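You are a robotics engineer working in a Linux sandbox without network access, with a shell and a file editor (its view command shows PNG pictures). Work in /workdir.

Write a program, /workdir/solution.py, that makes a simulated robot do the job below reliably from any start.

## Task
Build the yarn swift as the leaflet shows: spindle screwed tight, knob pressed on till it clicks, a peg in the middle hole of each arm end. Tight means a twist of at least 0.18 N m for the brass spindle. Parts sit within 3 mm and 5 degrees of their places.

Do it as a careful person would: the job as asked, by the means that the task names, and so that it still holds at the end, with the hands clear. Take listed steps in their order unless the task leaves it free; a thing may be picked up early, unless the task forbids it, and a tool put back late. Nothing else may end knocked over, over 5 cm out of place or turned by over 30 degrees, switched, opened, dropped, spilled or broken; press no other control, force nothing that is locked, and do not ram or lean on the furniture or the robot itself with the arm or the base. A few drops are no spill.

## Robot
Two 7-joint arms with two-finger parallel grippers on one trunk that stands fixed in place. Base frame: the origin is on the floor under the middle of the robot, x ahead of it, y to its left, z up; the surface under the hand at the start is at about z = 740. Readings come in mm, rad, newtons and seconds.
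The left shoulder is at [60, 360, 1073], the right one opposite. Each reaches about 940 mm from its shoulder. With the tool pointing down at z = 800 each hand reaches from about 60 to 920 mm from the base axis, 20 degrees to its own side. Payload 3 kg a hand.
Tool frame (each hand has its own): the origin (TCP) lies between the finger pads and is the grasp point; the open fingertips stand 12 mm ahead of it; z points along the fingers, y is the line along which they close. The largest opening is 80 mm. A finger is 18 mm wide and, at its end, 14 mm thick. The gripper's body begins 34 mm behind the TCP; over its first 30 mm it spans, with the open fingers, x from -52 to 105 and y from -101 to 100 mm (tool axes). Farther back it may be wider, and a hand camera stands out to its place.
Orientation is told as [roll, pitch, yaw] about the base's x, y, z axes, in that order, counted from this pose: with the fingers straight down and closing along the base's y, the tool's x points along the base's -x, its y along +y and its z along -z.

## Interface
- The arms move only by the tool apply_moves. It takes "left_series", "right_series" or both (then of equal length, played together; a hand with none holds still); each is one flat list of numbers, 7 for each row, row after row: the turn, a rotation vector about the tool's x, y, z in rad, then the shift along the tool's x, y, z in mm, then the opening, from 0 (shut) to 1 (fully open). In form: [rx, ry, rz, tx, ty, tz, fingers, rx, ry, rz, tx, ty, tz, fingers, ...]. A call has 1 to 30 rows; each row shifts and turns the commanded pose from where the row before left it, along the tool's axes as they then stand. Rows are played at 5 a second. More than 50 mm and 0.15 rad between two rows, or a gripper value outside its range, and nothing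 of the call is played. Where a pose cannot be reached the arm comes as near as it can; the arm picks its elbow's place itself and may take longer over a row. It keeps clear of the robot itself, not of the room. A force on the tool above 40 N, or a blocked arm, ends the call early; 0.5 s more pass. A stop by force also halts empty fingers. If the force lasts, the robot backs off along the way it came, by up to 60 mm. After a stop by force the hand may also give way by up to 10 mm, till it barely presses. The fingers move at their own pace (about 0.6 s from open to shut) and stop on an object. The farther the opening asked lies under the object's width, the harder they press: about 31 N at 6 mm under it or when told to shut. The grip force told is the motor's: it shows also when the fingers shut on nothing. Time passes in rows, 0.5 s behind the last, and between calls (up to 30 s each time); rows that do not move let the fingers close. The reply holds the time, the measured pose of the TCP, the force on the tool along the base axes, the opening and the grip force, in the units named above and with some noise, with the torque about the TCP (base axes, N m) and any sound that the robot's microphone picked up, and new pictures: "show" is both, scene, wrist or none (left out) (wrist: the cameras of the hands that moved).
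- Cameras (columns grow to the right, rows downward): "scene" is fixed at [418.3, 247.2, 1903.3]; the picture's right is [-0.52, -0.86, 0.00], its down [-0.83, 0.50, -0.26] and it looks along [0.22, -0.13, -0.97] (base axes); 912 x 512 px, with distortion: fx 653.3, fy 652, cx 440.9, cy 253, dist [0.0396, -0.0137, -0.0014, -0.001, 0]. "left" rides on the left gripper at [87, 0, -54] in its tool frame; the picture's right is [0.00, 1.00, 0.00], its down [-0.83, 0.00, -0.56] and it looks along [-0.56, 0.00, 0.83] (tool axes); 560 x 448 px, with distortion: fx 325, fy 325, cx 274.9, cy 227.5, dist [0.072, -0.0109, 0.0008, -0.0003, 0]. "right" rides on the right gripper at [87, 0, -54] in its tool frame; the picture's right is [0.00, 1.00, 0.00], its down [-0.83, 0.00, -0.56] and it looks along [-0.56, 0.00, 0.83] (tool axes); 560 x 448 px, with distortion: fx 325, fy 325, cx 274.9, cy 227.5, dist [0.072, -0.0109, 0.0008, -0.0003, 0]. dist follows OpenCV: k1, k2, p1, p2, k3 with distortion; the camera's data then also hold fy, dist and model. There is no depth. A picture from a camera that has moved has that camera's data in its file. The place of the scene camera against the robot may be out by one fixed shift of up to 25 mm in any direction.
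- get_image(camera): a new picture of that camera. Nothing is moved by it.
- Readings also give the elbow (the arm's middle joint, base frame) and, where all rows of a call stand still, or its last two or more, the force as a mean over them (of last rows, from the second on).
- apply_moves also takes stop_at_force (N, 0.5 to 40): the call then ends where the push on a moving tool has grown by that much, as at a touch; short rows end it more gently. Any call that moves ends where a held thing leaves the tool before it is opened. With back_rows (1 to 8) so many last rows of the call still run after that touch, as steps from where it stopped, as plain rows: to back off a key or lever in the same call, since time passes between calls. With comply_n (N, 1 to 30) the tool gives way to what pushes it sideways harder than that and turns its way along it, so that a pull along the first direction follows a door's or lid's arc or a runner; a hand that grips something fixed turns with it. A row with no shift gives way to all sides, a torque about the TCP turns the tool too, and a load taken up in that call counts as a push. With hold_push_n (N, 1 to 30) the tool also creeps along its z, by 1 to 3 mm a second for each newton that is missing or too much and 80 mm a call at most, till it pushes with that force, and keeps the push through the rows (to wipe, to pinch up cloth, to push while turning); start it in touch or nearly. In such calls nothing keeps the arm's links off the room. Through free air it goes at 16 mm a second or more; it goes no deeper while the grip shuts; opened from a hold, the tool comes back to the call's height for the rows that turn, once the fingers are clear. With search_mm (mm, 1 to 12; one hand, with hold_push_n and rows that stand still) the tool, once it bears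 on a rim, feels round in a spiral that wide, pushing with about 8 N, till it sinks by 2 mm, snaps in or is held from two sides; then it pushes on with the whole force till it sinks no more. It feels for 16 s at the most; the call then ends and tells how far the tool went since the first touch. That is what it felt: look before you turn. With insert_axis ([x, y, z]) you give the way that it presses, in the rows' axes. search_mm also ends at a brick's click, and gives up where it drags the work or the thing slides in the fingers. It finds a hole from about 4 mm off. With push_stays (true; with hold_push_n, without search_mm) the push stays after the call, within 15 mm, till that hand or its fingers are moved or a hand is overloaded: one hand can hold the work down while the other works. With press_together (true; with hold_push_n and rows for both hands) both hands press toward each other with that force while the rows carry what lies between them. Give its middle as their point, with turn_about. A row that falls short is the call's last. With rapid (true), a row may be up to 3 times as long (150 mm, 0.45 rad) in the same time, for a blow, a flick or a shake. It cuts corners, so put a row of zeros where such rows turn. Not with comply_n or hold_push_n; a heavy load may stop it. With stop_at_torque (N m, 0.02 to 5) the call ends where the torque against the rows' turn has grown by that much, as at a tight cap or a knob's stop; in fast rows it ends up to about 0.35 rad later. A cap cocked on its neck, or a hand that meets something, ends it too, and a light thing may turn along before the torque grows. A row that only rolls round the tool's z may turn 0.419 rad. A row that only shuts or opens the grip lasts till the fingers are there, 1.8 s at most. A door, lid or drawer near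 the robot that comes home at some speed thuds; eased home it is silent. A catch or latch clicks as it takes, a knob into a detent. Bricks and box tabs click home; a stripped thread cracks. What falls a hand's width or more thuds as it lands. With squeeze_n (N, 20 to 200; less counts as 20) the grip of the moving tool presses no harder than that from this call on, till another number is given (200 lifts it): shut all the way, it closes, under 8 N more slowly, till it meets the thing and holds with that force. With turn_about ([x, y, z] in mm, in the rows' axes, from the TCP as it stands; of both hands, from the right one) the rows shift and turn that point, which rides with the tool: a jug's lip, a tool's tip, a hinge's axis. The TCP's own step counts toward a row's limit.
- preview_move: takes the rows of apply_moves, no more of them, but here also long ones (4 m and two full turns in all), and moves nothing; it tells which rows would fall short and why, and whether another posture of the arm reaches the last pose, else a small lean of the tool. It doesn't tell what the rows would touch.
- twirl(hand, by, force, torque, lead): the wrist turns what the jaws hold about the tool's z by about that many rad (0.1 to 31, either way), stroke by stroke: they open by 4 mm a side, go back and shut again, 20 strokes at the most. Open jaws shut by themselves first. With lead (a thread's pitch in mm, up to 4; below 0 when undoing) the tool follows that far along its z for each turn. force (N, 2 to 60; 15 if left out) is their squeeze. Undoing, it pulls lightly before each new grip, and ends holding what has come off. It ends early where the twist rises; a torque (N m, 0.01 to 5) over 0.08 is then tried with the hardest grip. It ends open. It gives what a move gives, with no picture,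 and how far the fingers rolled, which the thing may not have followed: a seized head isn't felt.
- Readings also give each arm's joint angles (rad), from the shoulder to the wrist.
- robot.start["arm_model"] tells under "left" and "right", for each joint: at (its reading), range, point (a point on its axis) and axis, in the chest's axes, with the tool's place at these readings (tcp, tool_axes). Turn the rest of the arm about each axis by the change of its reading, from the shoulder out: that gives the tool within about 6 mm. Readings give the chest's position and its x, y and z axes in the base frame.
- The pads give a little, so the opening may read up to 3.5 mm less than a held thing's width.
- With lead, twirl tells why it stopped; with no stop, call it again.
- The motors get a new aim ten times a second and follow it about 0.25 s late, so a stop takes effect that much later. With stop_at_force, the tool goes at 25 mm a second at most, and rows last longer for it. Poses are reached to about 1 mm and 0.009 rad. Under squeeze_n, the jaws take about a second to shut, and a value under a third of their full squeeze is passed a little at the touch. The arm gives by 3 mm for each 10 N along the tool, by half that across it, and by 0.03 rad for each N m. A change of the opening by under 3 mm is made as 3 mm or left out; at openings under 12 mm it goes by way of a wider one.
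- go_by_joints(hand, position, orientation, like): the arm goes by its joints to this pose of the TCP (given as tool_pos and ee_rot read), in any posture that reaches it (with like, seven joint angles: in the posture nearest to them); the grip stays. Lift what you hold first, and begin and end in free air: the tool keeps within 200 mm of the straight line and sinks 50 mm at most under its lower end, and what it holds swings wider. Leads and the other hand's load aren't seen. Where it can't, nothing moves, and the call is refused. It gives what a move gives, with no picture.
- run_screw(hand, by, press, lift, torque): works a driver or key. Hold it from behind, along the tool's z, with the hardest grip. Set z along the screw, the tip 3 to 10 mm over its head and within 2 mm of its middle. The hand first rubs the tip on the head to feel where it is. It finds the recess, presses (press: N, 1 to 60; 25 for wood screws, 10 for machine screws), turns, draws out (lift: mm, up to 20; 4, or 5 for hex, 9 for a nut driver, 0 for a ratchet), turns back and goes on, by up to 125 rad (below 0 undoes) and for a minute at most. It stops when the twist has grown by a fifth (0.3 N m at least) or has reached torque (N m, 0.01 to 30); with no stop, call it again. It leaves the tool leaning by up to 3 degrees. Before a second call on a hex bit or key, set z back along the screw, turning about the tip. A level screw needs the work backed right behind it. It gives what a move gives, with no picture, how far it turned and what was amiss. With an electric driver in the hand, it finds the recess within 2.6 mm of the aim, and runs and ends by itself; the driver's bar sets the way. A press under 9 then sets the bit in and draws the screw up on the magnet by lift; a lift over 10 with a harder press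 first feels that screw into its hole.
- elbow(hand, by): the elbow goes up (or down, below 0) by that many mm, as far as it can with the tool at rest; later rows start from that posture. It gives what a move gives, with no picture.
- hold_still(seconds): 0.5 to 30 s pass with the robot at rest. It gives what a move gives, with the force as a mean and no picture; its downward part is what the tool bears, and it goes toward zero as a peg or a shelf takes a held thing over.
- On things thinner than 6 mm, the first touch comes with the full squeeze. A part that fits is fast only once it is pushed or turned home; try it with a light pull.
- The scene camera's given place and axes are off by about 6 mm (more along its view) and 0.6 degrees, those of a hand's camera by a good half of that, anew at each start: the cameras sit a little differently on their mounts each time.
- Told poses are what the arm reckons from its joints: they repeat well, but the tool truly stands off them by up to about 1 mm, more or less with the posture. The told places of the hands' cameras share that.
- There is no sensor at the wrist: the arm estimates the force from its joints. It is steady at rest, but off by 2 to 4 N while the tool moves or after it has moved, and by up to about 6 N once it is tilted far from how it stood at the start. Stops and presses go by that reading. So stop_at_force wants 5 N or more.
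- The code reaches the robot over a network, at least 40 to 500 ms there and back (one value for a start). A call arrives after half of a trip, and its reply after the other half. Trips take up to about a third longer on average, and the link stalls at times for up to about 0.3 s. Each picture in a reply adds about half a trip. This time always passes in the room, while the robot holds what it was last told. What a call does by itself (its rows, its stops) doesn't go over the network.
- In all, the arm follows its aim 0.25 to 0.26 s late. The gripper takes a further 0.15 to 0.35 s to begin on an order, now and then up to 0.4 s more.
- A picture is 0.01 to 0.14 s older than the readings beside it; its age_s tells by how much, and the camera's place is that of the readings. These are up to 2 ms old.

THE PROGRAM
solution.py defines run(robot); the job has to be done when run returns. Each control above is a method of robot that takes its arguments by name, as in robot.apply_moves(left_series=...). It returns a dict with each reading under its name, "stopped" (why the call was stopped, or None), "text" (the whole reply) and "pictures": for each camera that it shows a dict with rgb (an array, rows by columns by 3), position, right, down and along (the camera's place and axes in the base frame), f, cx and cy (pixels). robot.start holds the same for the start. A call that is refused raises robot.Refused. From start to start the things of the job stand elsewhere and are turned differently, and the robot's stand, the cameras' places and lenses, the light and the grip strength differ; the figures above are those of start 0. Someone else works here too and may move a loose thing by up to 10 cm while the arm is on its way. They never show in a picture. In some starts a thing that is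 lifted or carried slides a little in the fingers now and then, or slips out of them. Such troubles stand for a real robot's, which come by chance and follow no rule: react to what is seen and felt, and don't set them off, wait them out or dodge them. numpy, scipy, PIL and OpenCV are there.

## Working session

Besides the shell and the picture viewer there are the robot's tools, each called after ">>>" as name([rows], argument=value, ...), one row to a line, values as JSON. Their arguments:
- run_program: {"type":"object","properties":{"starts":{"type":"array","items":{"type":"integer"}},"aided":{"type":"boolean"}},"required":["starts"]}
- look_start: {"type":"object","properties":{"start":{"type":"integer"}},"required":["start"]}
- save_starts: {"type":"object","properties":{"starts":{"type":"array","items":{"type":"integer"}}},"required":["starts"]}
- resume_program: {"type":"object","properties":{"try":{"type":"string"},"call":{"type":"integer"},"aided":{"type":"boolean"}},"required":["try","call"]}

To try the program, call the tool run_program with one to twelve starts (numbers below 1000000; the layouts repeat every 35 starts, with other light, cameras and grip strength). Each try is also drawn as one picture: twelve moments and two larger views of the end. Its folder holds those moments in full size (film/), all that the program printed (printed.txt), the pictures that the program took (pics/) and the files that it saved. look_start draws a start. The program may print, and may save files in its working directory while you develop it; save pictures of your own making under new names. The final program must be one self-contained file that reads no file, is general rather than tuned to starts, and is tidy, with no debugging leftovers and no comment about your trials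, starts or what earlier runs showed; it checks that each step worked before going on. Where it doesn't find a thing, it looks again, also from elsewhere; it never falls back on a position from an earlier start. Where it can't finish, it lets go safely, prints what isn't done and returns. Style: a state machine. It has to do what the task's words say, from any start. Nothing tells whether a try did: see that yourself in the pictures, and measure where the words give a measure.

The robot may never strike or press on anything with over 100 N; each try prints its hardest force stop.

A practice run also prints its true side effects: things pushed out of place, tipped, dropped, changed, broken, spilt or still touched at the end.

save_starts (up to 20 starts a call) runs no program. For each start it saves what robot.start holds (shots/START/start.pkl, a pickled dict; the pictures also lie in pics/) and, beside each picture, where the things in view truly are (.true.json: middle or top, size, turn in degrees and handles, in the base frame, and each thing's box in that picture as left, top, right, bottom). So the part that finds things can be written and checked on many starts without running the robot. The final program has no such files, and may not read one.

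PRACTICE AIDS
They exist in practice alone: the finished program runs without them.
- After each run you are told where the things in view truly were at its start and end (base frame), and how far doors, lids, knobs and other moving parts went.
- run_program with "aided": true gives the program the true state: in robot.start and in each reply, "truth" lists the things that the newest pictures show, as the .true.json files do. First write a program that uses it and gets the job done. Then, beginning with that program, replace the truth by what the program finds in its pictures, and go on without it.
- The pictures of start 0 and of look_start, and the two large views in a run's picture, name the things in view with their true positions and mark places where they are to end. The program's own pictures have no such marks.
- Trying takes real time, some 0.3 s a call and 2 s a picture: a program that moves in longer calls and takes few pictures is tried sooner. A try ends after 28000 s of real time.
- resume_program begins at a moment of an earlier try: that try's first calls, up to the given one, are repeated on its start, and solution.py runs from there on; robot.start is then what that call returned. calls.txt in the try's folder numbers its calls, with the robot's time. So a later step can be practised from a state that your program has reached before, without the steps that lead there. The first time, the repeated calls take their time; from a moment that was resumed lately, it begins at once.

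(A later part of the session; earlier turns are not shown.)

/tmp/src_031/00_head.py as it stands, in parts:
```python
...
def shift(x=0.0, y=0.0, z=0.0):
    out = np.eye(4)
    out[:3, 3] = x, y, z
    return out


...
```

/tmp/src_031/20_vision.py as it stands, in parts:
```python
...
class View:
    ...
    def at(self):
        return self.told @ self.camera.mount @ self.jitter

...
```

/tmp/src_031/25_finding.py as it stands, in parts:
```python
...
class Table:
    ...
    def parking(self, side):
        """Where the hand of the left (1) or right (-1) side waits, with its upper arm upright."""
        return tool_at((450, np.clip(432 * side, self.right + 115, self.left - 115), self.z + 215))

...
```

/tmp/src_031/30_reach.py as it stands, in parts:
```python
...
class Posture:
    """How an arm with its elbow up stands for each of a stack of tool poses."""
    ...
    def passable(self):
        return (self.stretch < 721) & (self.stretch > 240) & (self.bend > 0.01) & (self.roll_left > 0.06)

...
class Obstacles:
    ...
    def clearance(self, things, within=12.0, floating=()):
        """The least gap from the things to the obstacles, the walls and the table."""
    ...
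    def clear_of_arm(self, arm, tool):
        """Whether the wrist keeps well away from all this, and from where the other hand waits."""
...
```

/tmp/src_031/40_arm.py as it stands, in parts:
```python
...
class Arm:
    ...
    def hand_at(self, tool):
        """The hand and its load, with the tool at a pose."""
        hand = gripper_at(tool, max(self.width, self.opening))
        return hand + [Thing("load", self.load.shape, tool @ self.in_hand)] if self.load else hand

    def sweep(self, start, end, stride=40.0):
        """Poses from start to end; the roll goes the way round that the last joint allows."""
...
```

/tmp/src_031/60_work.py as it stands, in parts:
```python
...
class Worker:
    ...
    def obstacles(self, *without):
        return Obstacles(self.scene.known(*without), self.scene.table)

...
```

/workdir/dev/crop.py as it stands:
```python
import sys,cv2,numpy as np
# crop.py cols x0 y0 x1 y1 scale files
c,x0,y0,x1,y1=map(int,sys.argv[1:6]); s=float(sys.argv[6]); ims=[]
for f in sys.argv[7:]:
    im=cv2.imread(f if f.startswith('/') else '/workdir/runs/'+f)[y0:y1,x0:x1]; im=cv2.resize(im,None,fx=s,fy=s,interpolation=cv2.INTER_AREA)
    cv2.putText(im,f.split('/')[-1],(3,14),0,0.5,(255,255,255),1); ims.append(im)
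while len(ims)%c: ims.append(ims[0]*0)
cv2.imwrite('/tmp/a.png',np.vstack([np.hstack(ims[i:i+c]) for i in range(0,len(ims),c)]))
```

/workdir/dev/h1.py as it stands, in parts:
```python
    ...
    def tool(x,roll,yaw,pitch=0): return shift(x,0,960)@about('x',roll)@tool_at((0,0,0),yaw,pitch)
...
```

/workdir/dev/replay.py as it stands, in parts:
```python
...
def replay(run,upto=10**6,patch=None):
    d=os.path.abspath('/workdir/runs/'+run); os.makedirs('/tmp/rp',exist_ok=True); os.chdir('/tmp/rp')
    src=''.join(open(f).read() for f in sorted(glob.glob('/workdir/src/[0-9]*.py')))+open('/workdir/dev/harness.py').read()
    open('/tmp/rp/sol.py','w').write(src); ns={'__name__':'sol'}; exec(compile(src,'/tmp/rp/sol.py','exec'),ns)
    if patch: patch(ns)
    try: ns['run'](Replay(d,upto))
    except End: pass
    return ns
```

>>> run_program(starts=[130,131,132,135,136,138,139,105,111,126,122,123])

```text
start 130: the program ran to its end; ended at 557 s after 296 calls; force stops 0; side effects: none; picture: runs/032_start130/film.png
truly, at the start (base frame, mm): 
truly, at the end (base frame, mm): lower foot middle [638.0, -58.0, 750.0], turned 15.0 degrees; upper foot middle [637.0, -58.0, 750.0], turned -75.0 degrees; swift arm middle [637.0, -58.0, 801.0], turned 16.0 degrees; swift arm middle [638.0, -58.0, 801.0], turned -74.0 degrees; yarn peg middle [743.0, -28.0, 844.0], turned -45.0 degrees; yarn peg middle [668.0, -163.0, 844.0], turned -88.0 degrees; yarn peg middle [607.0, 48.0, 844.0], turned -150.0 degrees; yarn peg middle [531.0, -88.0, 844.0], turned -59.0 degrees; brass spindle middle [638.0, -58.0, 783.0], turned 67.0 degrees; top knob middle [638.0, -58.0, 828.0], turned -170.0 degrees; peg block middle [642.0, -265.0, 752.0],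 turned -84.0 degrees
The yarn swift is built.

start 131: the program ran to its end; ended at 82 s after 27 calls; force stops 0; side effects: none; picture: runs/032_start131/film.png
truly, at the start (base frame, mm): 
truly, at the end (base frame, mm): 
survey: the right hand has no clear way
pick: the right hand has no clear way
search: the right hand has no clear way
search: the right hand has no clear way
search: the right hand has no clear way
search: the right hand has no clear way
search: the right hand has no clear way
search: the right hand has no clear way
search: the right hand has no clear way
search: the right hand has no clear way
search: the right hand has no clear way
search: the right hand has no clear way
search: the right hand has no clear way
search: the right hand has no clear way
search: the right hand has no clear way
search: the right hand has no clear way
search: the right hand has no clear way
search: the right hand has no clear way
search: the right hand has no clear way
search: the right hand has no clear way
search: the right hand has no clear way
search: the right hand has no clear way
Not done: upper foot not fitted; spindle not fitted; lower arm not fitted; upper arm not fitted; knob not fitted; peg not fitted; peg not fitted; peg not fitted; peg not fitted; spindle not tight; knob not clicked; last check not passed

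start 132: the program ran to its end; ended at 655 s after 328 calls; force stops 0; side effects: none; picture: runs/032_start132/film.png
truly, at the start (base frame, mm): 
truly, at the end (base frame, mm): lower foot middle [647.0, 0.0, 750.0], turned -2.0 degrees; upper foot middle [647.0, 0.0, 750.0], turned -92.0 degrees; swift arm middle [648.0, 0.0, 801.0], turned -1.0 degrees; swift arm middle [648.0, -1.0, 801.0], turned -92.0 degrees; yarn peg middle [758.0, -3.0, 844.0], turned -46.0 degrees; yarn peg middle [651.0, 109.0, 844.0], turned -62.0 degrees; yarn peg middle [644.0, -110.0, 844.0], turned -47.0 degrees; yarn peg middle [538.0, 2.0, 844.0], turned -47.0 degrees; brass spindle middle [647.0, 0.0, 783.0], turned 60.0 degrees; top knob middle [647.0, 0.0, 828.0], turned -7.0 degrees; peg block middle [716.0, -283.0, 752.0], turned -86.0 degrees
place: the lower foot slipped out of the fingers
pick: the fingers missed the knob
The yarn swift is built.

start 135: the program ran to its end; ended at 621 s after 289 calls; force stops 0; side effects: none; picture: runs/032_start135/film.png
truly, at the start (base frame, mm): 
truly, at the end (base frame, mm): lower foot middle [574.0, 29.0, 750.0], turned 24.0 degrees; upper foot middle [574.0, 29.0, 750.0], turned -66.0 degrees; swift arm middle [575.0, 29.0, 801.0], turned 25.0 degrees; swift arm middle [574.0, 29.0, 801.0], turned -65.0 degrees; yarn peg middle [720.0, -172.0, 798.0], turned -73.0 degrees; yarn peg middle [774.0, -229.0, 798.0], turned -73.0 degrees; yarn peg middle [787.0, -152.0, 798.0], turned -73.0 degrees; yarn peg middle [841.0, -209.0, 798.0], turned -73.0 degrees; brass spindle middle [574.0, 29.0, 783.0], turned -159.0 degrees; top knob middle [800.0, -420.0, 756.0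], turned -88.0 degrees
pick: the spindle is not where it was
place: the knob slipped out of the fingers
pick: the knob is not where it was
pick: the knob is not where it was
pick: the knob is not where it was
pick: the knob is not where it was
pick: the knob is not where it was
pick: the knob is not where it was
pick: the knob is not where it was
pick: the knob is not where it was
pick: the knob is not where it was
pick: the knob is not where it was
Not done: knob not fitted; peg not fitted; peg not fitted; peg not fitted; peg not fitted; knob not clicked; last check not passed

start 136: the program ran to its end; ended at 586 s after 316 calls; force stops 0; side effects: none; picture: runs/032_start136/film.png
truly, at the start (base frame, mm): 
truly, at the end (base frame, mm): lower foot middle [532.0, 107.0, 750.0], turned -175.0 degrees; upper foot middle [532.0, 107.0, 750.0], turned -85.0 degrees; swift arm middle [532.0, 106.0, 801.0], turned 5.0 degrees; swift arm middle [532.0, 106.0, 801.0], turned -84.0 degrees; yarn peg middle [641.0, 117.0, 844.0], turned -70.0 degrees; yarn peg middle [543.0, -3.0, 844.0], turned -70.0 degrees; yarn peg middle [521.0, 216.0, 844.0], turned -25.0 degrees; yarn peg middle [422.0, 96.0, 844.0], turned -40.0 degrees; top knob middle [532.0, 107.0, 828.0], turned 117.0 degrees; peg block middle [648.0, -92.0, 752.0], turned -67.0 degrees
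The yarn swift is built.

start 138: the program ran to its end; ended at 635 s after 314 calls; force stops 0; side effects: none; picture: runs/032_start138/film.png
truly, at the start (base frame, mm): 
truly, at the end (base frame, mm): lower foot middle [622.0, 31.0, 750.0], turned -149.0 degrees; upper foot middle [621.0, 31.0, 750.0], turned -59.0 degrees; swift arm middle [622.0, 31.0, 801.0], turned 31.0 degrees; swift arm middle [623.0, 31.0, 801.0], turned -59.0 degrees; yarn peg middle [717.0, 87.0, 844.0], turned -44.0 degrees; yarn peg middle [679.0, -64.0, 844.0], turned -74.0 degrees; yarn peg middle [566.0, 125.0, 844.0], turned -29.0 degrees; yarn peg middle [528.0, -25.0, 844.0], turned -47.0 degrees; brass spindle middle [622.0, 31.0, 783.0], turned 24.0 degrees; top knob middle [622.0, 31.0, 828.0], turned 130.0 degrees; peg block middle [712.0, -275.0, 752.0], turned -75.0 degrees
The yarn swift is built.

start 139: the program ran to its end; ended at 723 s after 318 calls; force stops 0; side effects: none; picture: runs/032_start139/film.png
truly, at the start (base frame, mm): 
truly, at the end (base frame, mm): lower foot middle [533.0, 88.0, 750.0], turned -178.0 degrees; upper foot middle [532.0, 88.0, 750.0], turned -88.0 degrees; swift arm middle [533.0, 88.0, 801.0], turned 3.0 degrees; swift arm middle [533.0, 88.0, 801.0], turned -88.0 degrees; yarn peg middle [643.0, 93.0, 844.0], turned -88.0 degrees; yarn peg middle [537.0, -22.0, 844.0], turned -88.0 degrees; yarn peg middle [530.0, 198.0, 844.0], turned -118.0 degrees; yarn peg middle [423.0, 82.0, 844.0], turned -73.0 degrees; top knob middle [533.0, 88.0, 828.0], turned 9.0 degrees; peg block middle [696.0, -148.0, 752.0], turned -105.0 degrees
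place: the spindle is not where it was
The yarn swift is built.

start 105: the program ran to its end; ended at 634 s after 353 calls; force stops 0; side effects: none; picture: runs/032_start105/film.png
truly, at the start (base frame, mm): 
truly, at the end (base frame, mm): lower foot middle [531.0, -272.0, 750.0], turned 14.0 degrees; upper foot middle [531.0, -272.0, 750.0], turned 104.0 degrees; swift arm middle [531.0, -273.0, 801.0], turned -167.0 degrees; swift arm middle [531.0, -273.0, 801.0], turned 103.0 degrees; yarn peg middle [638.0, -249.0, 844.0], turned -62.0 degrees; yarn peg middle [556.0, -380.0, 844.0], turned -101.0 degrees; yarn peg middle [507.0, -166.0, 844.0], turned -108.0 degrees; yarn peg middle [424.0, -297.0, 844.0], turned -92.0 degrees; brass spindle middle [531.0, -272.0, 783.0], turned -59.0 degrees; top knob middle [531.0, -273.0, 828.0], turned 56.0 degrees
The yarn swift is built.

start 111: the program ran to its end; ended at 652 s after 381 calls; force stops 0; side effects: none; picture: runs/032_start111/film.png
truly, at the start (base frame, mm): 
truly, at the end (base frame, mm): 
pick: the lower foot is not where it was
screw: the fingers missed the spindle
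screw: the fingers missed the spindle
screw: the spindle does not draw tight
screw: the spindle is not where it was
screw: the spindle is not where it was
screw: the spindle is not where it was
screw: the spindle is not where it was
screw: the spindle is not where it was
screw: the spindle is not where it was
screw: the spindle is not where it was
screw: the spindle is not where it was
Not done: lower arm not fitted; upper arm not fitted; knob not fitted; peg not fitted; peg not fitted; peg not fitted; peg not fitted; spindle not tight; knob not clicked; last check not passed

start 126: the program ran to its end; ended at 602 s after 320 calls; force stops 0; side effects: none; picture: runs/032_start126/film.png
truly, at the start (base frame, mm): 
truly, at the end (base frame, mm): lower foot middle [639.0, -61.0, 750.0], turned -150.0 degrees; upper foot middle [639.0, -61.0, 750.0], turned -60.0 degrees; swift arm middle [639.0, -61.0, 801.0], turned 31.0 degrees; swift arm middle [639.0, -61.0, 801.0], turned -59.0 degrees; yarn peg middle [733.0, -4.0, 844.0], turned -44.0 degrees; yarn peg middle [696.0, -154.0, 844.0], turned -88.0 degrees; yarn peg middle [582.0, 33.0, 844.0], turned -44.0 degrees; yarn peg middle [544.0, -118.0, 844.0], turned -44.0 degrees; brass spindle middle [639.0, -61.0, 783.0], turned 68.0 degrees; top knob middle [639.0, -61.0, 828.0], turned 16.0 degrees; peg block middle [765.0, -362.0, 752.0], turned -77.0 degrees
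The yarn swift is built.

start 122: the program ran to its end; ended at 682 s after 338 calls; force stops 0; side effects: none; picture: runs/032_start122/film.png
truly, at the start (base frame, mm): 
truly, at the end (base frame, mm): lower foot middle [595.0, 2.0, 750.0], turned 33.0 degrees; swift arm middle [595.0, 2.0, 801.0], turned -148.0 degrees; swift arm middle [594.0, 2.0, 801.0], turned -58.0 degrees; yarn peg middle [535.0, 95.0, 844.0], turned -13.0 degrees; yarn peg middle [501.0, -56.0, 844.0], turned -28.0 degrees; brass spindle middle [595.0, 2.0, 783.0], turned -84.0 degrees; top knob middle [595.0, 2.0, 828.0], turned -52.0 degrees; peg block middle [620.0, -345.0, 752.0], turned -59.0 degrees
pick: the upper foot is not where it was
pick: the spindle slipped out of the fingers
The yarn swift is built.

start 123: the program ran to its end; ended at 614 s after 327 calls; force stops 0; side effects: none; picture: runs/032_start123/film.png
truly, at the start (base frame, mm): 
truly, at the end (base frame, mm): lower foot middle [582.0, -95.0, 750.0], turned 32.0 degrees; upper foot middle [582.0, -95.0, 750.0], turned -58.0 degrees; swift arm middle [582.0, -95.0, 801.0], turned 30.0 degrees; swift arm middle [582.0, -95.0, 801.0], turned -60.0 degrees; yarn peg middle [678.0, -41.0, 844.0], turned -49.0 degrees; yarn peg middle [637.0, -191.0, 844.0], turned -90.0 degrees; yarn peg middle [528.0, 0.0, 844.0], turned -46.0 degrees; yarn peg middle [486.0, -150.0, 844.0], turned -45.0 degrees; brass spindle middle [582.0, -95.0, 783.0], turned 58.0 degrees; top knob middle [582.0, -95.0, 828.0], turned 18.0 degrees; peg block middle [610.0, -375.0, 752.0], turned -85.0 degrees
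pick: the lower foot slipped out of the fingers
place: the peg is not seen where it was put
The yarn swift is built.
```

```bash
cd /workdir; dev/ctx 032_start131 'no clear way' 1 22 6 170; echo; dev/ctx 032_start135 'knob slipped' 1 6 30 150
```

```text
#11 mv13 l t21 [585.6 300.1 940.5] F [0.1 0.1 1.3] w 79.9 q [0.06 0.09 0.06]
#13 mv12 l t25 [686.2 264. 967.1] F [-2. 0.7 0. ] w 79.9 q [ 0.1 0.4 -0. ]
#15 mv11 l t28 [ 399.2 395.8 1059.6] F [-0.3 0.1 1.3] w 79.9 q [ 0.01 -0.65 -0.11]
#16 mv7 r t31 [ 610. -368.5 1079.4] F [ 2.2 -2.1 -0.1] w 79.9 q [ 0.16 0.23 -0.19]
#18 mv9 r t34 [ 610. -50.3 1081.3] F [ 0.5 -2.2 1.2] w 79.9 q [0.44 0.48 0.03]
#20 mv12 r t38 [ 690.3 -237.1 967.7] F [ 0.5 1. -0.2] w 79.9 q [0.25 0.45 0. ]
#22 mv12 r t42 [ 585.2 -201.1 941.1] F [2.4 2.1 1.7] w 79.9 q [ 0.37 0.14 -0.07]
#24 mv12 r t46 [ 686.1 -163.4 967. ] F [ 1.6 -0.7 1.7] w 79.9 q [ 0.35 0.45 -0.12]
#26 mv12 r t50 [ 399.3 -396.6 1057.9] F [1.8 1.5 0.5] w 79.9 q [ 0.19 -0.67 -0.28]
 find lower foot [734. 125. 740. 0. 0. 81.] None 0.92/474
 find upper foot [638. 282. 740. 0. 0. -1.] None 0.85/487
 find lower arm [670. 456. 740. 0. 0. 178.] None 0.96/796
 find upper arm [622. 531. 740. 0. 0. 175.] None 0.94/743
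 find lower foot [735. 125. 740. 0. 0. 81.] None 0.98/474
 find upper foot [638. 281. 740. 0. 0. -1.] None 0.92/487
 find lower arm [671. 456. 740. 0. 0. 178.] None 0.99/796
 find upper arm [623. 530. 740. 0. 0. 175.] None 0.99/749
 find knob [ 718. -243. 740. 0. 0. 2.] None 0.94/171
 pin 0.46
 pin 0.03
 find spindle [ 829. -171. 755. -70. 69. 70.] None 0.66/396
#27 mv5 l t81 [449.6 432.5 954.8] F [0.5 0.3 1.2] w 79.9 q [-0.01 -0.27 -0.18]
!! the right hand has no clear way
== on_recover
== on_search
== on_choose
== on_pick lower foot
 plan lower foot l(34,14|w40 l0 g10 c0) ~ l(34,14|w40 l0 g10 c0)
!! the right hand has no clear way

#216 mv6 r {sf25} t462 [ 752.5 -529. 782.7] F [ 0. 1.2 -1.5] w 27.1 q [-0.16 0.9 -0.1 ]
#217 mv2 r t463 [ 753.8 -529.4 817.6] F [-0.9 -0.2 -1. ] w 27.1 q [-0.15 0.84 -0.11]
 load knob 0.58 d(tool) [-0.02 -0.17 -0.4 ] [-0. -0. -0.]
== on_place knob
 plan knob r(0,17|w28 l0 g10 c0) > r(0,17|w28 l0 g10 c0)
#219 mv19 r t466 [ 712.5 -406. 857.1] F [-0.1 0.8 0.1] w 0.0 q [-0.01 0.59 -0.07] stopped in row 6: the held thing left the tool
!! the knob slipped out of the fingers
== on_recover knob
#220 mv1 r t467 [ 712.4 -406. 857.1] F [0.1 2.3 0.1] w 9.9 q [-0.01 0.59 -0.06]
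#221 mv7 r {sf15} t469 [ 712.2 -406. 886.9] F [ 0.3 1. -1.1] w 9.9 q [-0.01 0.54 -0.07]
#222 mv3 r t471 [ 712.8 -405.7 927. ] F [ 0.3 -0.4 0.4] w 79.4 q [ 0. 0.48 -0.08]
== on_search knob
#223 mv12 r t475 [ 722.5 -386.4 959. ] F [-1.6 -1.6 -1.6] w 79.4 q [ 0.09 0.64 -0.02]
#225 mv12 r t478 [ 637.4 -406.5 944.5] F [-1.8 1.3 -0.4] w 79.4 q [-0.01 0.25 -0.07]
 track peg True 0.97/153 sup 0.93 vague 0.32 d [0.11 0.31 0.06] [ 0.03 0.35 -0.11]
 find knob [ 816. -416. 751. 106. 21. -122.] None 0.69/128
== on_choose knob
== on_pick knob
 plan knob r(3,20|w28 l22 g10 c10) > r(3,20|w28 l60 g10 c11)
#227 mv8 r t482 [ 798.7 -422.7 827.3] F [-0.7 0.8 1.5] w 79.4 q [-0.22 0.8 0.15]
 track knob False 0.31/60 sup 0.07 vague 0.17 d [0. 0. 0.] [0. 0. 0.]
!! the knob is not where it was
== on_recover knob
== on_search knob
#229 mv21 r t488 [ 815.3 -393.7 958.2] F [-1.5 0. -2. ] w 79.4 q [ 0.1 0.82 -0.06]
#231 mv15 r t492 [ 741.2 -416.5 945. ] F [ 0.3 2. -0.2] w 79.4 q [ 0.01 0.54 -0.11]
 track peg True 0.85/95 sup 0.82 vague 0.36 d [-0.49 0.23 -0.08] [-0.24 -0.19 -0.01]
 track knob True 0.57/131 sup 0.5 vague 0.23 d [-0.57 0.22 0. ] [0.08 0. 0.01]
== on_choose knob
== on_pick knob
 plan knob r(3,20|w28 l22 g10 c10) > r(3,20|w28 l60 g10 c11)
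#233 mv9 r t496 [ 798. -422.6 827. ] F [-1. 0.5 -1.4] w 79.4 q [-0.21 0.79 0.13]
 track knob False 0.34/60 sup 0.09 vague 0.17 d [0. 0. 0.] [ 0. -0. 0.]
!! the knob is not where it was
== on_recover knob
== on_search knob
#235 mv21 r t502 [ 813.9 -393.4 958.7] F [-1.7 0.5 -1.9] w 79.4 q [ 0.13 0.81 -0.1 ]
```

```bash
cd /workdir && dev/ctx 032_start111 'missed the spindle' 1 32 14 150; grep -n 'TWIST\|!!' runs/032_start111/log.txt | cut -c1-150 | head -20
```

```text
#210 mv6 l t396 [666.6 6. 793.3] F [0.7 1.9 7.3] w 43.6 q [ 0.76 0.87 -0.28]
#211 mv2 l t397 [665.6 6.2 793.6] F [1.8 1. 5.5] w 43.6 q [ 0.77 0.87 -0.29]
#212 mv1 l t399 [665.9 5.8 793.8] F [3.4 1.9 6. ] w 30.6 q [ 0.77 0.87 -0.29]
#213 mv3 l {hp16.0} t400 [666.3 6.7 793.3] F [-0.8 3.8 16. ] w 30.6 q [ 0.72 0.86 -0.23]
#214 mv3 l {hp16.0} t401 [666.8 7. 793.2] F [ 0.4 4.2 15.6] w 30.6 q [ 0.68 0.85 -0.18]
#215 mv3 l {hp16.0} t402 [667.1 7.1 793. ] F [ 1.8 2.7 12.7] w 30.6 q [ 0.63 0.84 -0.12]
#216 mv3 l {hp16.0} t403 [667.7 6.7 792.8] F [ 1. 3.5 15.5] w 30.6 q [ 0.58 0.84 -0.06]
#217 mv3 l {hp16.0} t404 [668.2 6.3 792.7] F [ 2.2 2.4 16.3] w 30.6 q [ 0.53 0.84 -0. ]
#218 mv3 l {hp16.0} t406 [668. 6.2 792.4] F [ 5.1 2.1 15.2] w 30.6 q [0.48 0.84 0.06]
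#219 mv3 l {hp16.0} t407 [667.9 5.6 792.3] F [ 4. 1.5 16.7] w 30.6 q [0.43 0.85 0.12]
#220 mv3 l {hp16.0} t408 [667.4 5.4 792.3] F [ 1.4 0.7 18.1] w 30.6 q [0.38 0.85 0.18]
#221 mv1 l t409 [666.3 6.5 792.6] F [ 4.8 -0.8 7.8] w 30.6 q [0.38 0.85 0.17]
 TWIST 36.1 [-0.06 0.03 -0.2 0.15 -0.01 0.03 0.03 -0.1 ] False
#222 mv1 l t410 [666.2 6.6 792.9] F [ 1.6 -0.6 1.7] w 43.6 q [0.38 0.85 0.17]
#223 mv6 l t412 [665.9 6.7 793.5] F [1.3 0.9 7. ] w 43.6 q [ 0.75 0.86 -0.26]
#224 mv2 l t413 [666. 5.6 793.6] F [2. 0.9 8.2] w 43.6 q [ 0.75 0.86 -0.26]
#225 mv1 l t415 [665.8 5.7 793.6] F [3. 1.4 6.9] w 30.4 q [ 0.75 0.86 -0.27]
#226 mv3 l {hp16.0} t416 [665.1 4.9 793.4] F [-1.6 1.3 18. ] w 30.4 q [ 0.71 0.86 -0.21]
#227 mv1 l {hp16.0} t417 [665.3 4.8 793.4] F [-2.1 2.9 17.4] w 30.4 q [ 0.69 0.86 -0.19]
#228 mv1 l {hp16.0} t417 [665.3 5.1 793.4] F [-2.4 3.1 15.7] w 30.4 q [ 0.68 0.85 -0.17]
#229 mv3 l {hp16.0} t419 [665.5 5.9 793.5] F [-1.3 2.5 14.7] w 30.4 q [ 0.63 0.84 -0.12]
#230 mv3 l {hp16.0} t420 [665.2 6.7 793.4] F [-2.1 3.9 15.7] w 30.4 q [ 0.58 0.84 -0.06]
#231 mv3 l {hp16.0} t421 [667.5 6.3 792.8] F [ 2.1 3.5 13.5] w 30.3 q [0.53 0.84 0. ]
#232 mv3 l {hp16.0} t422 [667.7 5.7 792. ] F [ 3.6 2.5 16.5] w 30.3 q [0.48 0.84 0.06]
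#233 mv3 l {hp16.0} t423 [667.1 5.3 791.8] F [ 1.4 1.6 15.2] w 30.3 q [0.43 0.85 0.12]
#234 mv3 l {hp16.0} t424 [666.8 5.4 791.5] F [ 1. 3.7 16.9] w 30.3 q [0.38 0.85 0.18]
#235 mv1 l t425 [666.2 6.3 792. ] F [4.1 2.1 6.6] w 30.3 q [0.38 0.85 0.18]
 TWIST 38.4 [ 0.24 -0.08 -0.05 0.02 0.06 0.11 -0.14 0.08 -0.02] False
#236 mv1 l t427 [666.1 6.7 792.3] F [2.4 0.4 2.1] w 44.3 q [0.38 0.85 0.18]
#237 mv6 l t428 [664.4 5.9 788.5] F [1.8 1.5 0.7] w 44.3 q [ 0.74 0.87 -0.25]
#238 mv2 l t429 [665.3 5.4 792.7] F [-0.3 1.5 -0.6] w 44.3 q [ 0.74 0.86 -0.25]
#239 mv1 l t431 [665.5 5.7 792.4] F [0.1 1.3 1.2] w 0.0 q [ 0.74 0.86 -0.25]
!! the fingers missed the spindle
== on_recover spindle
#240 mv1 l t432 [665.5 5.7 792.4] F [0.1 1.3 1.3] w 10.0 q [ 0.74 0.86 -0.25]
#241 mv6 l {sf15} t434 [665.7 5.3 823.6] F [1.2 1.1 0. ] w 10.0 q [ 0.75 0.8 -0.26]
#242 mv2 l t435 [665.6 6.2 861.6] F [ 1.5 -0.4 0.2] w 80.0 q [ 0.76 0.74 -0.27]
== on_search spindle
#243 mv7 l t438 [678. 25.6 958.8] F [ 1.1 1.4 -0.3] w 80.0 q [ 0.43 0.64 -0.06]
#245 mv12 l t441 [591.1 5.6 944.5] F [1. 1.5 0.3] w 80.0 q [ 0.63 0.41 -0.05]
 track upper foot False 0.00/245 sup 0.0 vague 0.12 d [0. 0. 0.] [0. 0. 0.]
 track upper foot True 0.97/251 sup 0.98 vague 0.11 d [-0.09 0.01 0. ] [0. 0. 0.]
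 track spindle False 0.28/203 sup 0.25 vague 0.11 d [0. 0. 0.] [0. 0. 0.]
 find spindle None
#247 mv18 l t448 [682.8 43.7 957.9] F [ 0.3 -0.6 0.8] w 80.0 q [0.42 0.57 0.14]
#249 mv10 l t450 [744. 21.6 945.3] F [1. 0.2 0.5] w 80.0 q [0.22 0.87 0.38]
 track upper foot True 0.78/435 sup 0.74 vague 0.09 d [-0.21 0.34 0. ] [0. 0. 0.04]
77:!! the lower foot is not where it was
289:   TWIST 24.4 [ 0.04 -0.01  0.01  0.12 -0.17  0.07  0.09  0.11] False
304:   TWIST 26.6 [ 0.04  0.09  0.2   0.09  0.   -0.03 -0.08  0.13] False
319:   TWIST 29.0 [-0.02  0.16 -0.05  0.05 -0.12  0.11 -0.06  0.01] False
335:   TWIST 31.3 [ 0.08  0.03 -0.08 -0.18 -0.1   0.22  0.09  0.1   0.09] False
350:   TWIST 33.7 [ 0.01  0.02  0.1   0.11 -0.09 -0.05 -0.14 -0.07] False
365:   TWIST 36.1 [-0.06  0.03 -0.2   0.15 -0.01  0.03  0.03 -0.1 ] False
381:   TWIST 38.4 [ 0.24 -0.08 -0.05  0.02  0.06  0.11 -0.14  0.08 -0.02] False
387:!! the fingers missed the spindle
440:   TWIST 40.6 [ 0.07 -0.01  0.05  0.19  0.05 -0.07  0.11 -0.02] False
446:   TWIST 40.6 [] False
453:   TWIST 40.9 [-0.05] False
459:   TWIST 40.9 [] False
464:   TWIST 40.9 [] False
469:   TWIST 40.9 [] False
474:!! the fingers missed the spindle
511:   TWIST 43.1 [ 0.04  0.23  0.07 -0.01  0.04 -0.03  0.26 -0.1   0.2   0.07] False
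525:   TWIST 45.2 [-0.11 -0.01 -0.03  0.04  0.06  0.12  0.13] False
529:!! the spindle does not draw tight
547:!! the spindle is not where it was
```

```bash
cd /workdir && dev/ctx 032_start111 'on_screw' 1 24 22 140; python3 - <<'E'
import cv2,glob,numpy as np
fs=sorted(glob.glob('/workdir/runs/032_start111/[ol]*.jpg'),key=lambda f:int(f[-7:-4])); print([f[-8:-4] for f in fs][10:40])
E
```

```text
#98 mv4 l t220 [659.9 213.7 828.8] F [0.8 1.4 0.3] w 28.1 q [ 0.41 0.56 -0.22]
#99 mv15 l {sf10} t224 [659.6 213.1 758.9] F [0.5 0.6 1.5] w 28.1 q [ 0.39 0.72 -0.17]
#100 mv1 l t225 [659.5 213. 758.9] F [0.6 0.9 0.8] w 7.3 q [ 0.38 0.72 -0.17]
#101 mv6 l {sf25} t227 [659.6 213.1 783.9] F [ 0.2 -0.3 -2.8] w 7.3 q [ 0.4 0.66 -0.19]
#102 mv2 l t228 [660.3 213.5 818.8] F [1.8 1.3 0.5] w 7.3 q [ 0.41 0.59 -0.21]
 load spindle 0.68 d(tool) [ 0.97 -0.95 2.35] [-0.13 3.82 -0.27]
== on_place spindle
 plan spindle l(3,49|w8 l15 g10 c1) > l(3,49|w8 l75 g10 c3)
#104 mv30 l t235 [680.2 29.2 837.4] F [-0.1 1.2 -0.2] w 7.3 q [ 0.29 1.12 -0.11]
 load spindle 0.56 d(tool) [-0.07 0.91 0.03] [-0. 0.05 -0. ]
 track upper foot True 0.80/91 sup 0.72 vague 0.1 d [0.66 0.74 0. ] [0. 0. 0.12]
#106 mv2 l t237 [665.2 1.9 837.1] F [ 2.3 0.6 -1.3] w 7.3 q [ 0.32 1.08 -0.09]
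#107 mv2 l {sf12} t238 [665.4 3.3 828.5] F [-0.3 0.1 0.1] w 7.3 q [ 0.32 1.1 -0.09]
 load spindle 0.64 d(tool) [-0.01 0.45 0.01] [0. 0.01 0. ]
#109 mv2 l t239 [665.9 2.9 828.1] F [-0.4 -0.2 0. ] w 7.3 q [ 0.32 1.1 -0.09]
#110 mv10 l {sf8} t241 [666.3 2.2 824.9] F [0.1 0.2 1.5] w 7.3 q [ 0.32 1.11 -0.09] stopped in row 6: FORCE
#111 mv3 l {hp10, 'search_mm': 3} t254 [665.9 4.3 812.7] F [1. 0.9 3.2] w 7.2 q [ 0.3 1.14 -0.07] stopped in row 3: it sank and bears again,
#112 mv2 l {sf8} t255 [666. 4.2 812.7] F [-0.3 1.8 7. ] w 7.2 q [ 0.3 1.14 -0.07]
 LOWER spindle in 3 [ 1.5 1.1 -1.4]
#113 mv1 l t257 [666. 4.2 812.7] F [0.9 1.1 2.1] w 27.2 q [ 0.3 1.14 -0.06]
#114 mv7 l {sf15} t259 [665.9 4.1 840.3] F [ 0.1 0.8 -1. ] w 27.2 q [ 0.3 1.07 -0.06]
#115 mv3 l t260 [666. 4.9 882.4] F [ 0.4 1.7 -0.7] w 79.6 q [ 0.3 0.99 -0.06]
 track spindle True 0.74/69 sup 0.54 vague 0.11 d [ 1.95 4.81 -0.01] [ 0.34 -0.4 -0.95]
== on_choose spindle
== on_screw lower foot
#117 mv15 l t264 [666. 5.1 868.8] F [0.1 1.7 2. ] w 79.6 q [ 0.94 0.78 -0.51]
 track spindle True 0.55/105 sup 0.54 vague 0.14 d [-0.44 0.66 -0.09] [ 0.22 -0.35 0.82]
#119 mv4 l t266 [666.3 6.1 868.7] F [0.5 2.2 0.3] w 43.6 q [ 0.94 0.78 -0.51]
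#120 mv15 l {sf10} t270 [665.9 6. 797.3] F [1.4 0.5 1.5] w 43.6 q [ 0.9 0.9 -0.45]
#121 mv1 l t271 [665.9 6.1 797.3] F [-0.2 1.9 1.9] w 30.7 q [ 0.9 0.9 -0.45]
#122 mv13 l t275 [665.4 5.3 797.6] F [-0.6 -1.5 2.4] w 30.6 q [0.15 0.9 0.46]
#123 mv1 l t276 [665.9 5.7 796.5] F [0.5 1.1 0.5] w 43.6 q [0.16 0.9 0.46]
#124 mv13 l t279 [665.4 5.2 796.7] F [ 1.8 -0.6 0.5] w 43.6 q [ 0.92 0.91 -0.48]
#125 mv2 l t280 [666.2 7.3 797.8] F [0.7 0.3 2. ] w 43.6 q [ 0.92 0.9 -0.47]
#126 mv1 l t281 [666.2 7. 797.9] F [0.9 0.5 1.7] w 30.7 q [ 0.92 0.9 -0.47]
#127 mv13 l t284 [666.9 6.3 798.3] F [2.3 1.1 3.5] w 30.6 q [0.16 0.89 0.44]
#128 mv1 l t286 [666.7 6.2 798.3] F [0.4 0.3 0. ] w 44.5 q [0.16 0.89 0.44]
#129 mv13 l t289 [666.5 7. 796.2] F [1.6 0.3 0. ] w 44.5 q [ 0.91 0.9 -0.47]
#130 mv2 l t290 [665.2 5.7 796.3] F [ 1.4 0.7 -0.1] w 44.5 q [ 0.91 0.9 -0.46]
#131 mv1 l t291 [665.3 5.8 796.3] F [ 1.1 0.6 -0.1] w 30.6 q [ 0.91 0.9 -0.46]
#132 mv13 l t294 [665.5 6. 796.7] F [0.2 1.6 2.1] w 30.6 q [0.16 0.9 0.45]
#133 mv1 l t296 [665.5 6. 795.5] F [0.1 2.7 0.4] w 43.6 q [0.15 0.9 0.46]
#134 mv13 l t299 [665.8 5.8 795.4] F [0.2 0.5 0.5] w 43.6 q [ 0.9 0.9 -0.45]
#135 mv2 l t300 [665.5 5.6 795.3] F [0.2 0.5 0.8] w 43.6 q [ 0.9 0.9 -0.45]
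#136 mv1 l t301 [665.5 5.7 795.3] F [0.4 1.4 1. ] w 30.6 q [ 0.9 0.9 -0.45]
#137 mv13 l t305 [665. 5.5 795.2] F [-1.6 0.8 2.8] w 30.6 q [0.15 0.91 0.46]
#138 mv1 l t306 [664.9 5.4 794.5] F [0.4 1.3 0.9] w 43.6 q [0.15 0.91 0.46]
['l070', 'o078', 'o081', 'l087', 'l089', 'o094', 'o097', 'l103', 'o105', 'l105', 'l108', 'o116', 'o118', 'o246', 'o250', 'o254', 'o256', 'o297', 'o299', 'o332', 'o334', 'o338', 'o340', 'o344', 'o346', 'o350', 'o352', 'o356', 'o358', 'o362']
```

```bash
cd /workdir && python3 dev/crop.py 3 260 150 860 750 0.75 032_start111/l103.jpg 032_start111/l108.jpg 032_start111/o116.jpg 032_start111/o118.jpg 032_start111/o246.jpg 032_start111/o299.jpg
```

```text
(no output)
```

View /tmp/a.png

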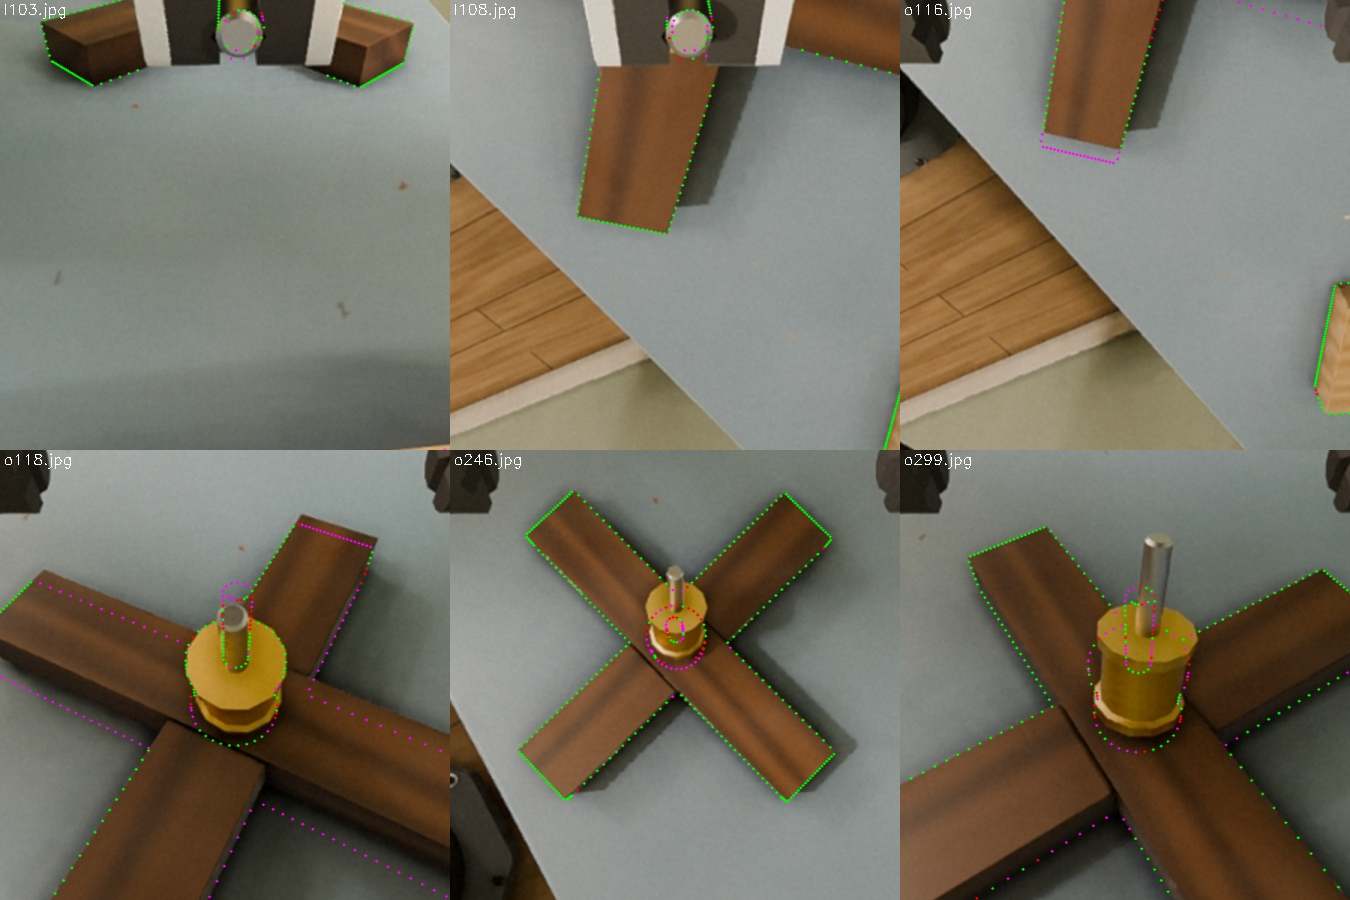

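```bash
cd /workdir/dev && head -5 ../runs/032_start111/calls.txt | cut -c1-150; sed -n '114,117p' ../runs/032_start111/calls.txt | cut -c1-100; cat > r5.py <<'E'
from replay import *
ns=replay('032_start131',27); J=ns['JOB']; globals().update({k:v for k,v in ns.items() if k!='__name__'})
sc=J.scene; print(sc.table.left,sc.table.right,[(t.name,t.at[:3,3].round()) for t in (sc.leaflet,sc.yarn,sc.block) if t.at is not None])
arm=J.arms[1]; goal=sc.table.parking(-1); print(arm.tool[:3,3],goal[:3,3]); O=J.obstacles()
for h in (955,1058):
    s,e=(shift(z=max(h - tool[2, 3], 0)) @ tool for tool in (arm.tool, goal)); ac=[s,*arm.sweep(s,e,25)]
    print(h,Posture(arm,ac).passable(),Posture(arm,ac).bend.round(2),[round(O.clearance(arm.hand_at(t),19)) for t in ac],[O.clear_of_arm(arm,t) for t in ac])
E
python3 r5.py | tail -5; cd ..; ls runs/032_start135 | grep '^[fo]2[23]' | tr '\n' ' '; python3 - <<'E'
import cv2,numpy as np
ims=[]
for f in ('f226','o228','o232','o230'):
    im=cv2.imread(f'/workdir/runs/032_start135/{f}.jpg')
    if im is None: continue
    b,g,r=im.astype(int).transpose(2,0,1); 
    ims.append(cv2.resize(im,None,fx=.6,fy=.6,interpolation=cv2.INTER_AREA))
cv2.imwrite('/tmp/a.png',np.hstack(ims[:2]))
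E
```

```text
1 1.0 s apply_moves
2 3.1 s apply_moves
3 4.1 s apply_moves
4 6.3 s apply_moves
5 8.4 s apply_moves
114 258.8 s apply_moves
115 260.4 s apply_moves
116 260.5 s get_image
117 264.5 s apply_moves
Not done: upper foot not fitted; spindle not fitted; lower arm not fitted; upper arm not fitted; knob not fitted; peg not fitted; peg not fitted; peg not fitted; peg not fitted; spindle not tight; knob not clicked; last check not passed
768.0 -498.0 [('leaflet', array([875., 159., 740.])), ('yarn', array([1011., -348.,  740.])), ('block', array([577., -99., 740.]))]
[ 399.3 -396.6 1057.9] [ 450.         -383.          954.69051046]
955 [ True  True  True  True  True  True] [0.88 0.84 0.8  0.75 0.7  0.65] [2, 5, 7, 10, 13, 16] [np.True_, np.True_, np.True_, np.True_, np.True_, np.True_]
1058 [ True  True  True  True] [0.88 0.87 0.86 0.86] [2, 7, 11, 16] [np.True_, np.True_, np.True_, np.True_]
f226.jpg o226.jpg o228.jpg o232.jpg o234.jpg o238.jpg [ WARN:0@0.213] global loadsave.cpp:275 findDecoder imread_('/workdir/runs/032_start135/o230.jpg'): can't open/read file: check file path/integrity
```

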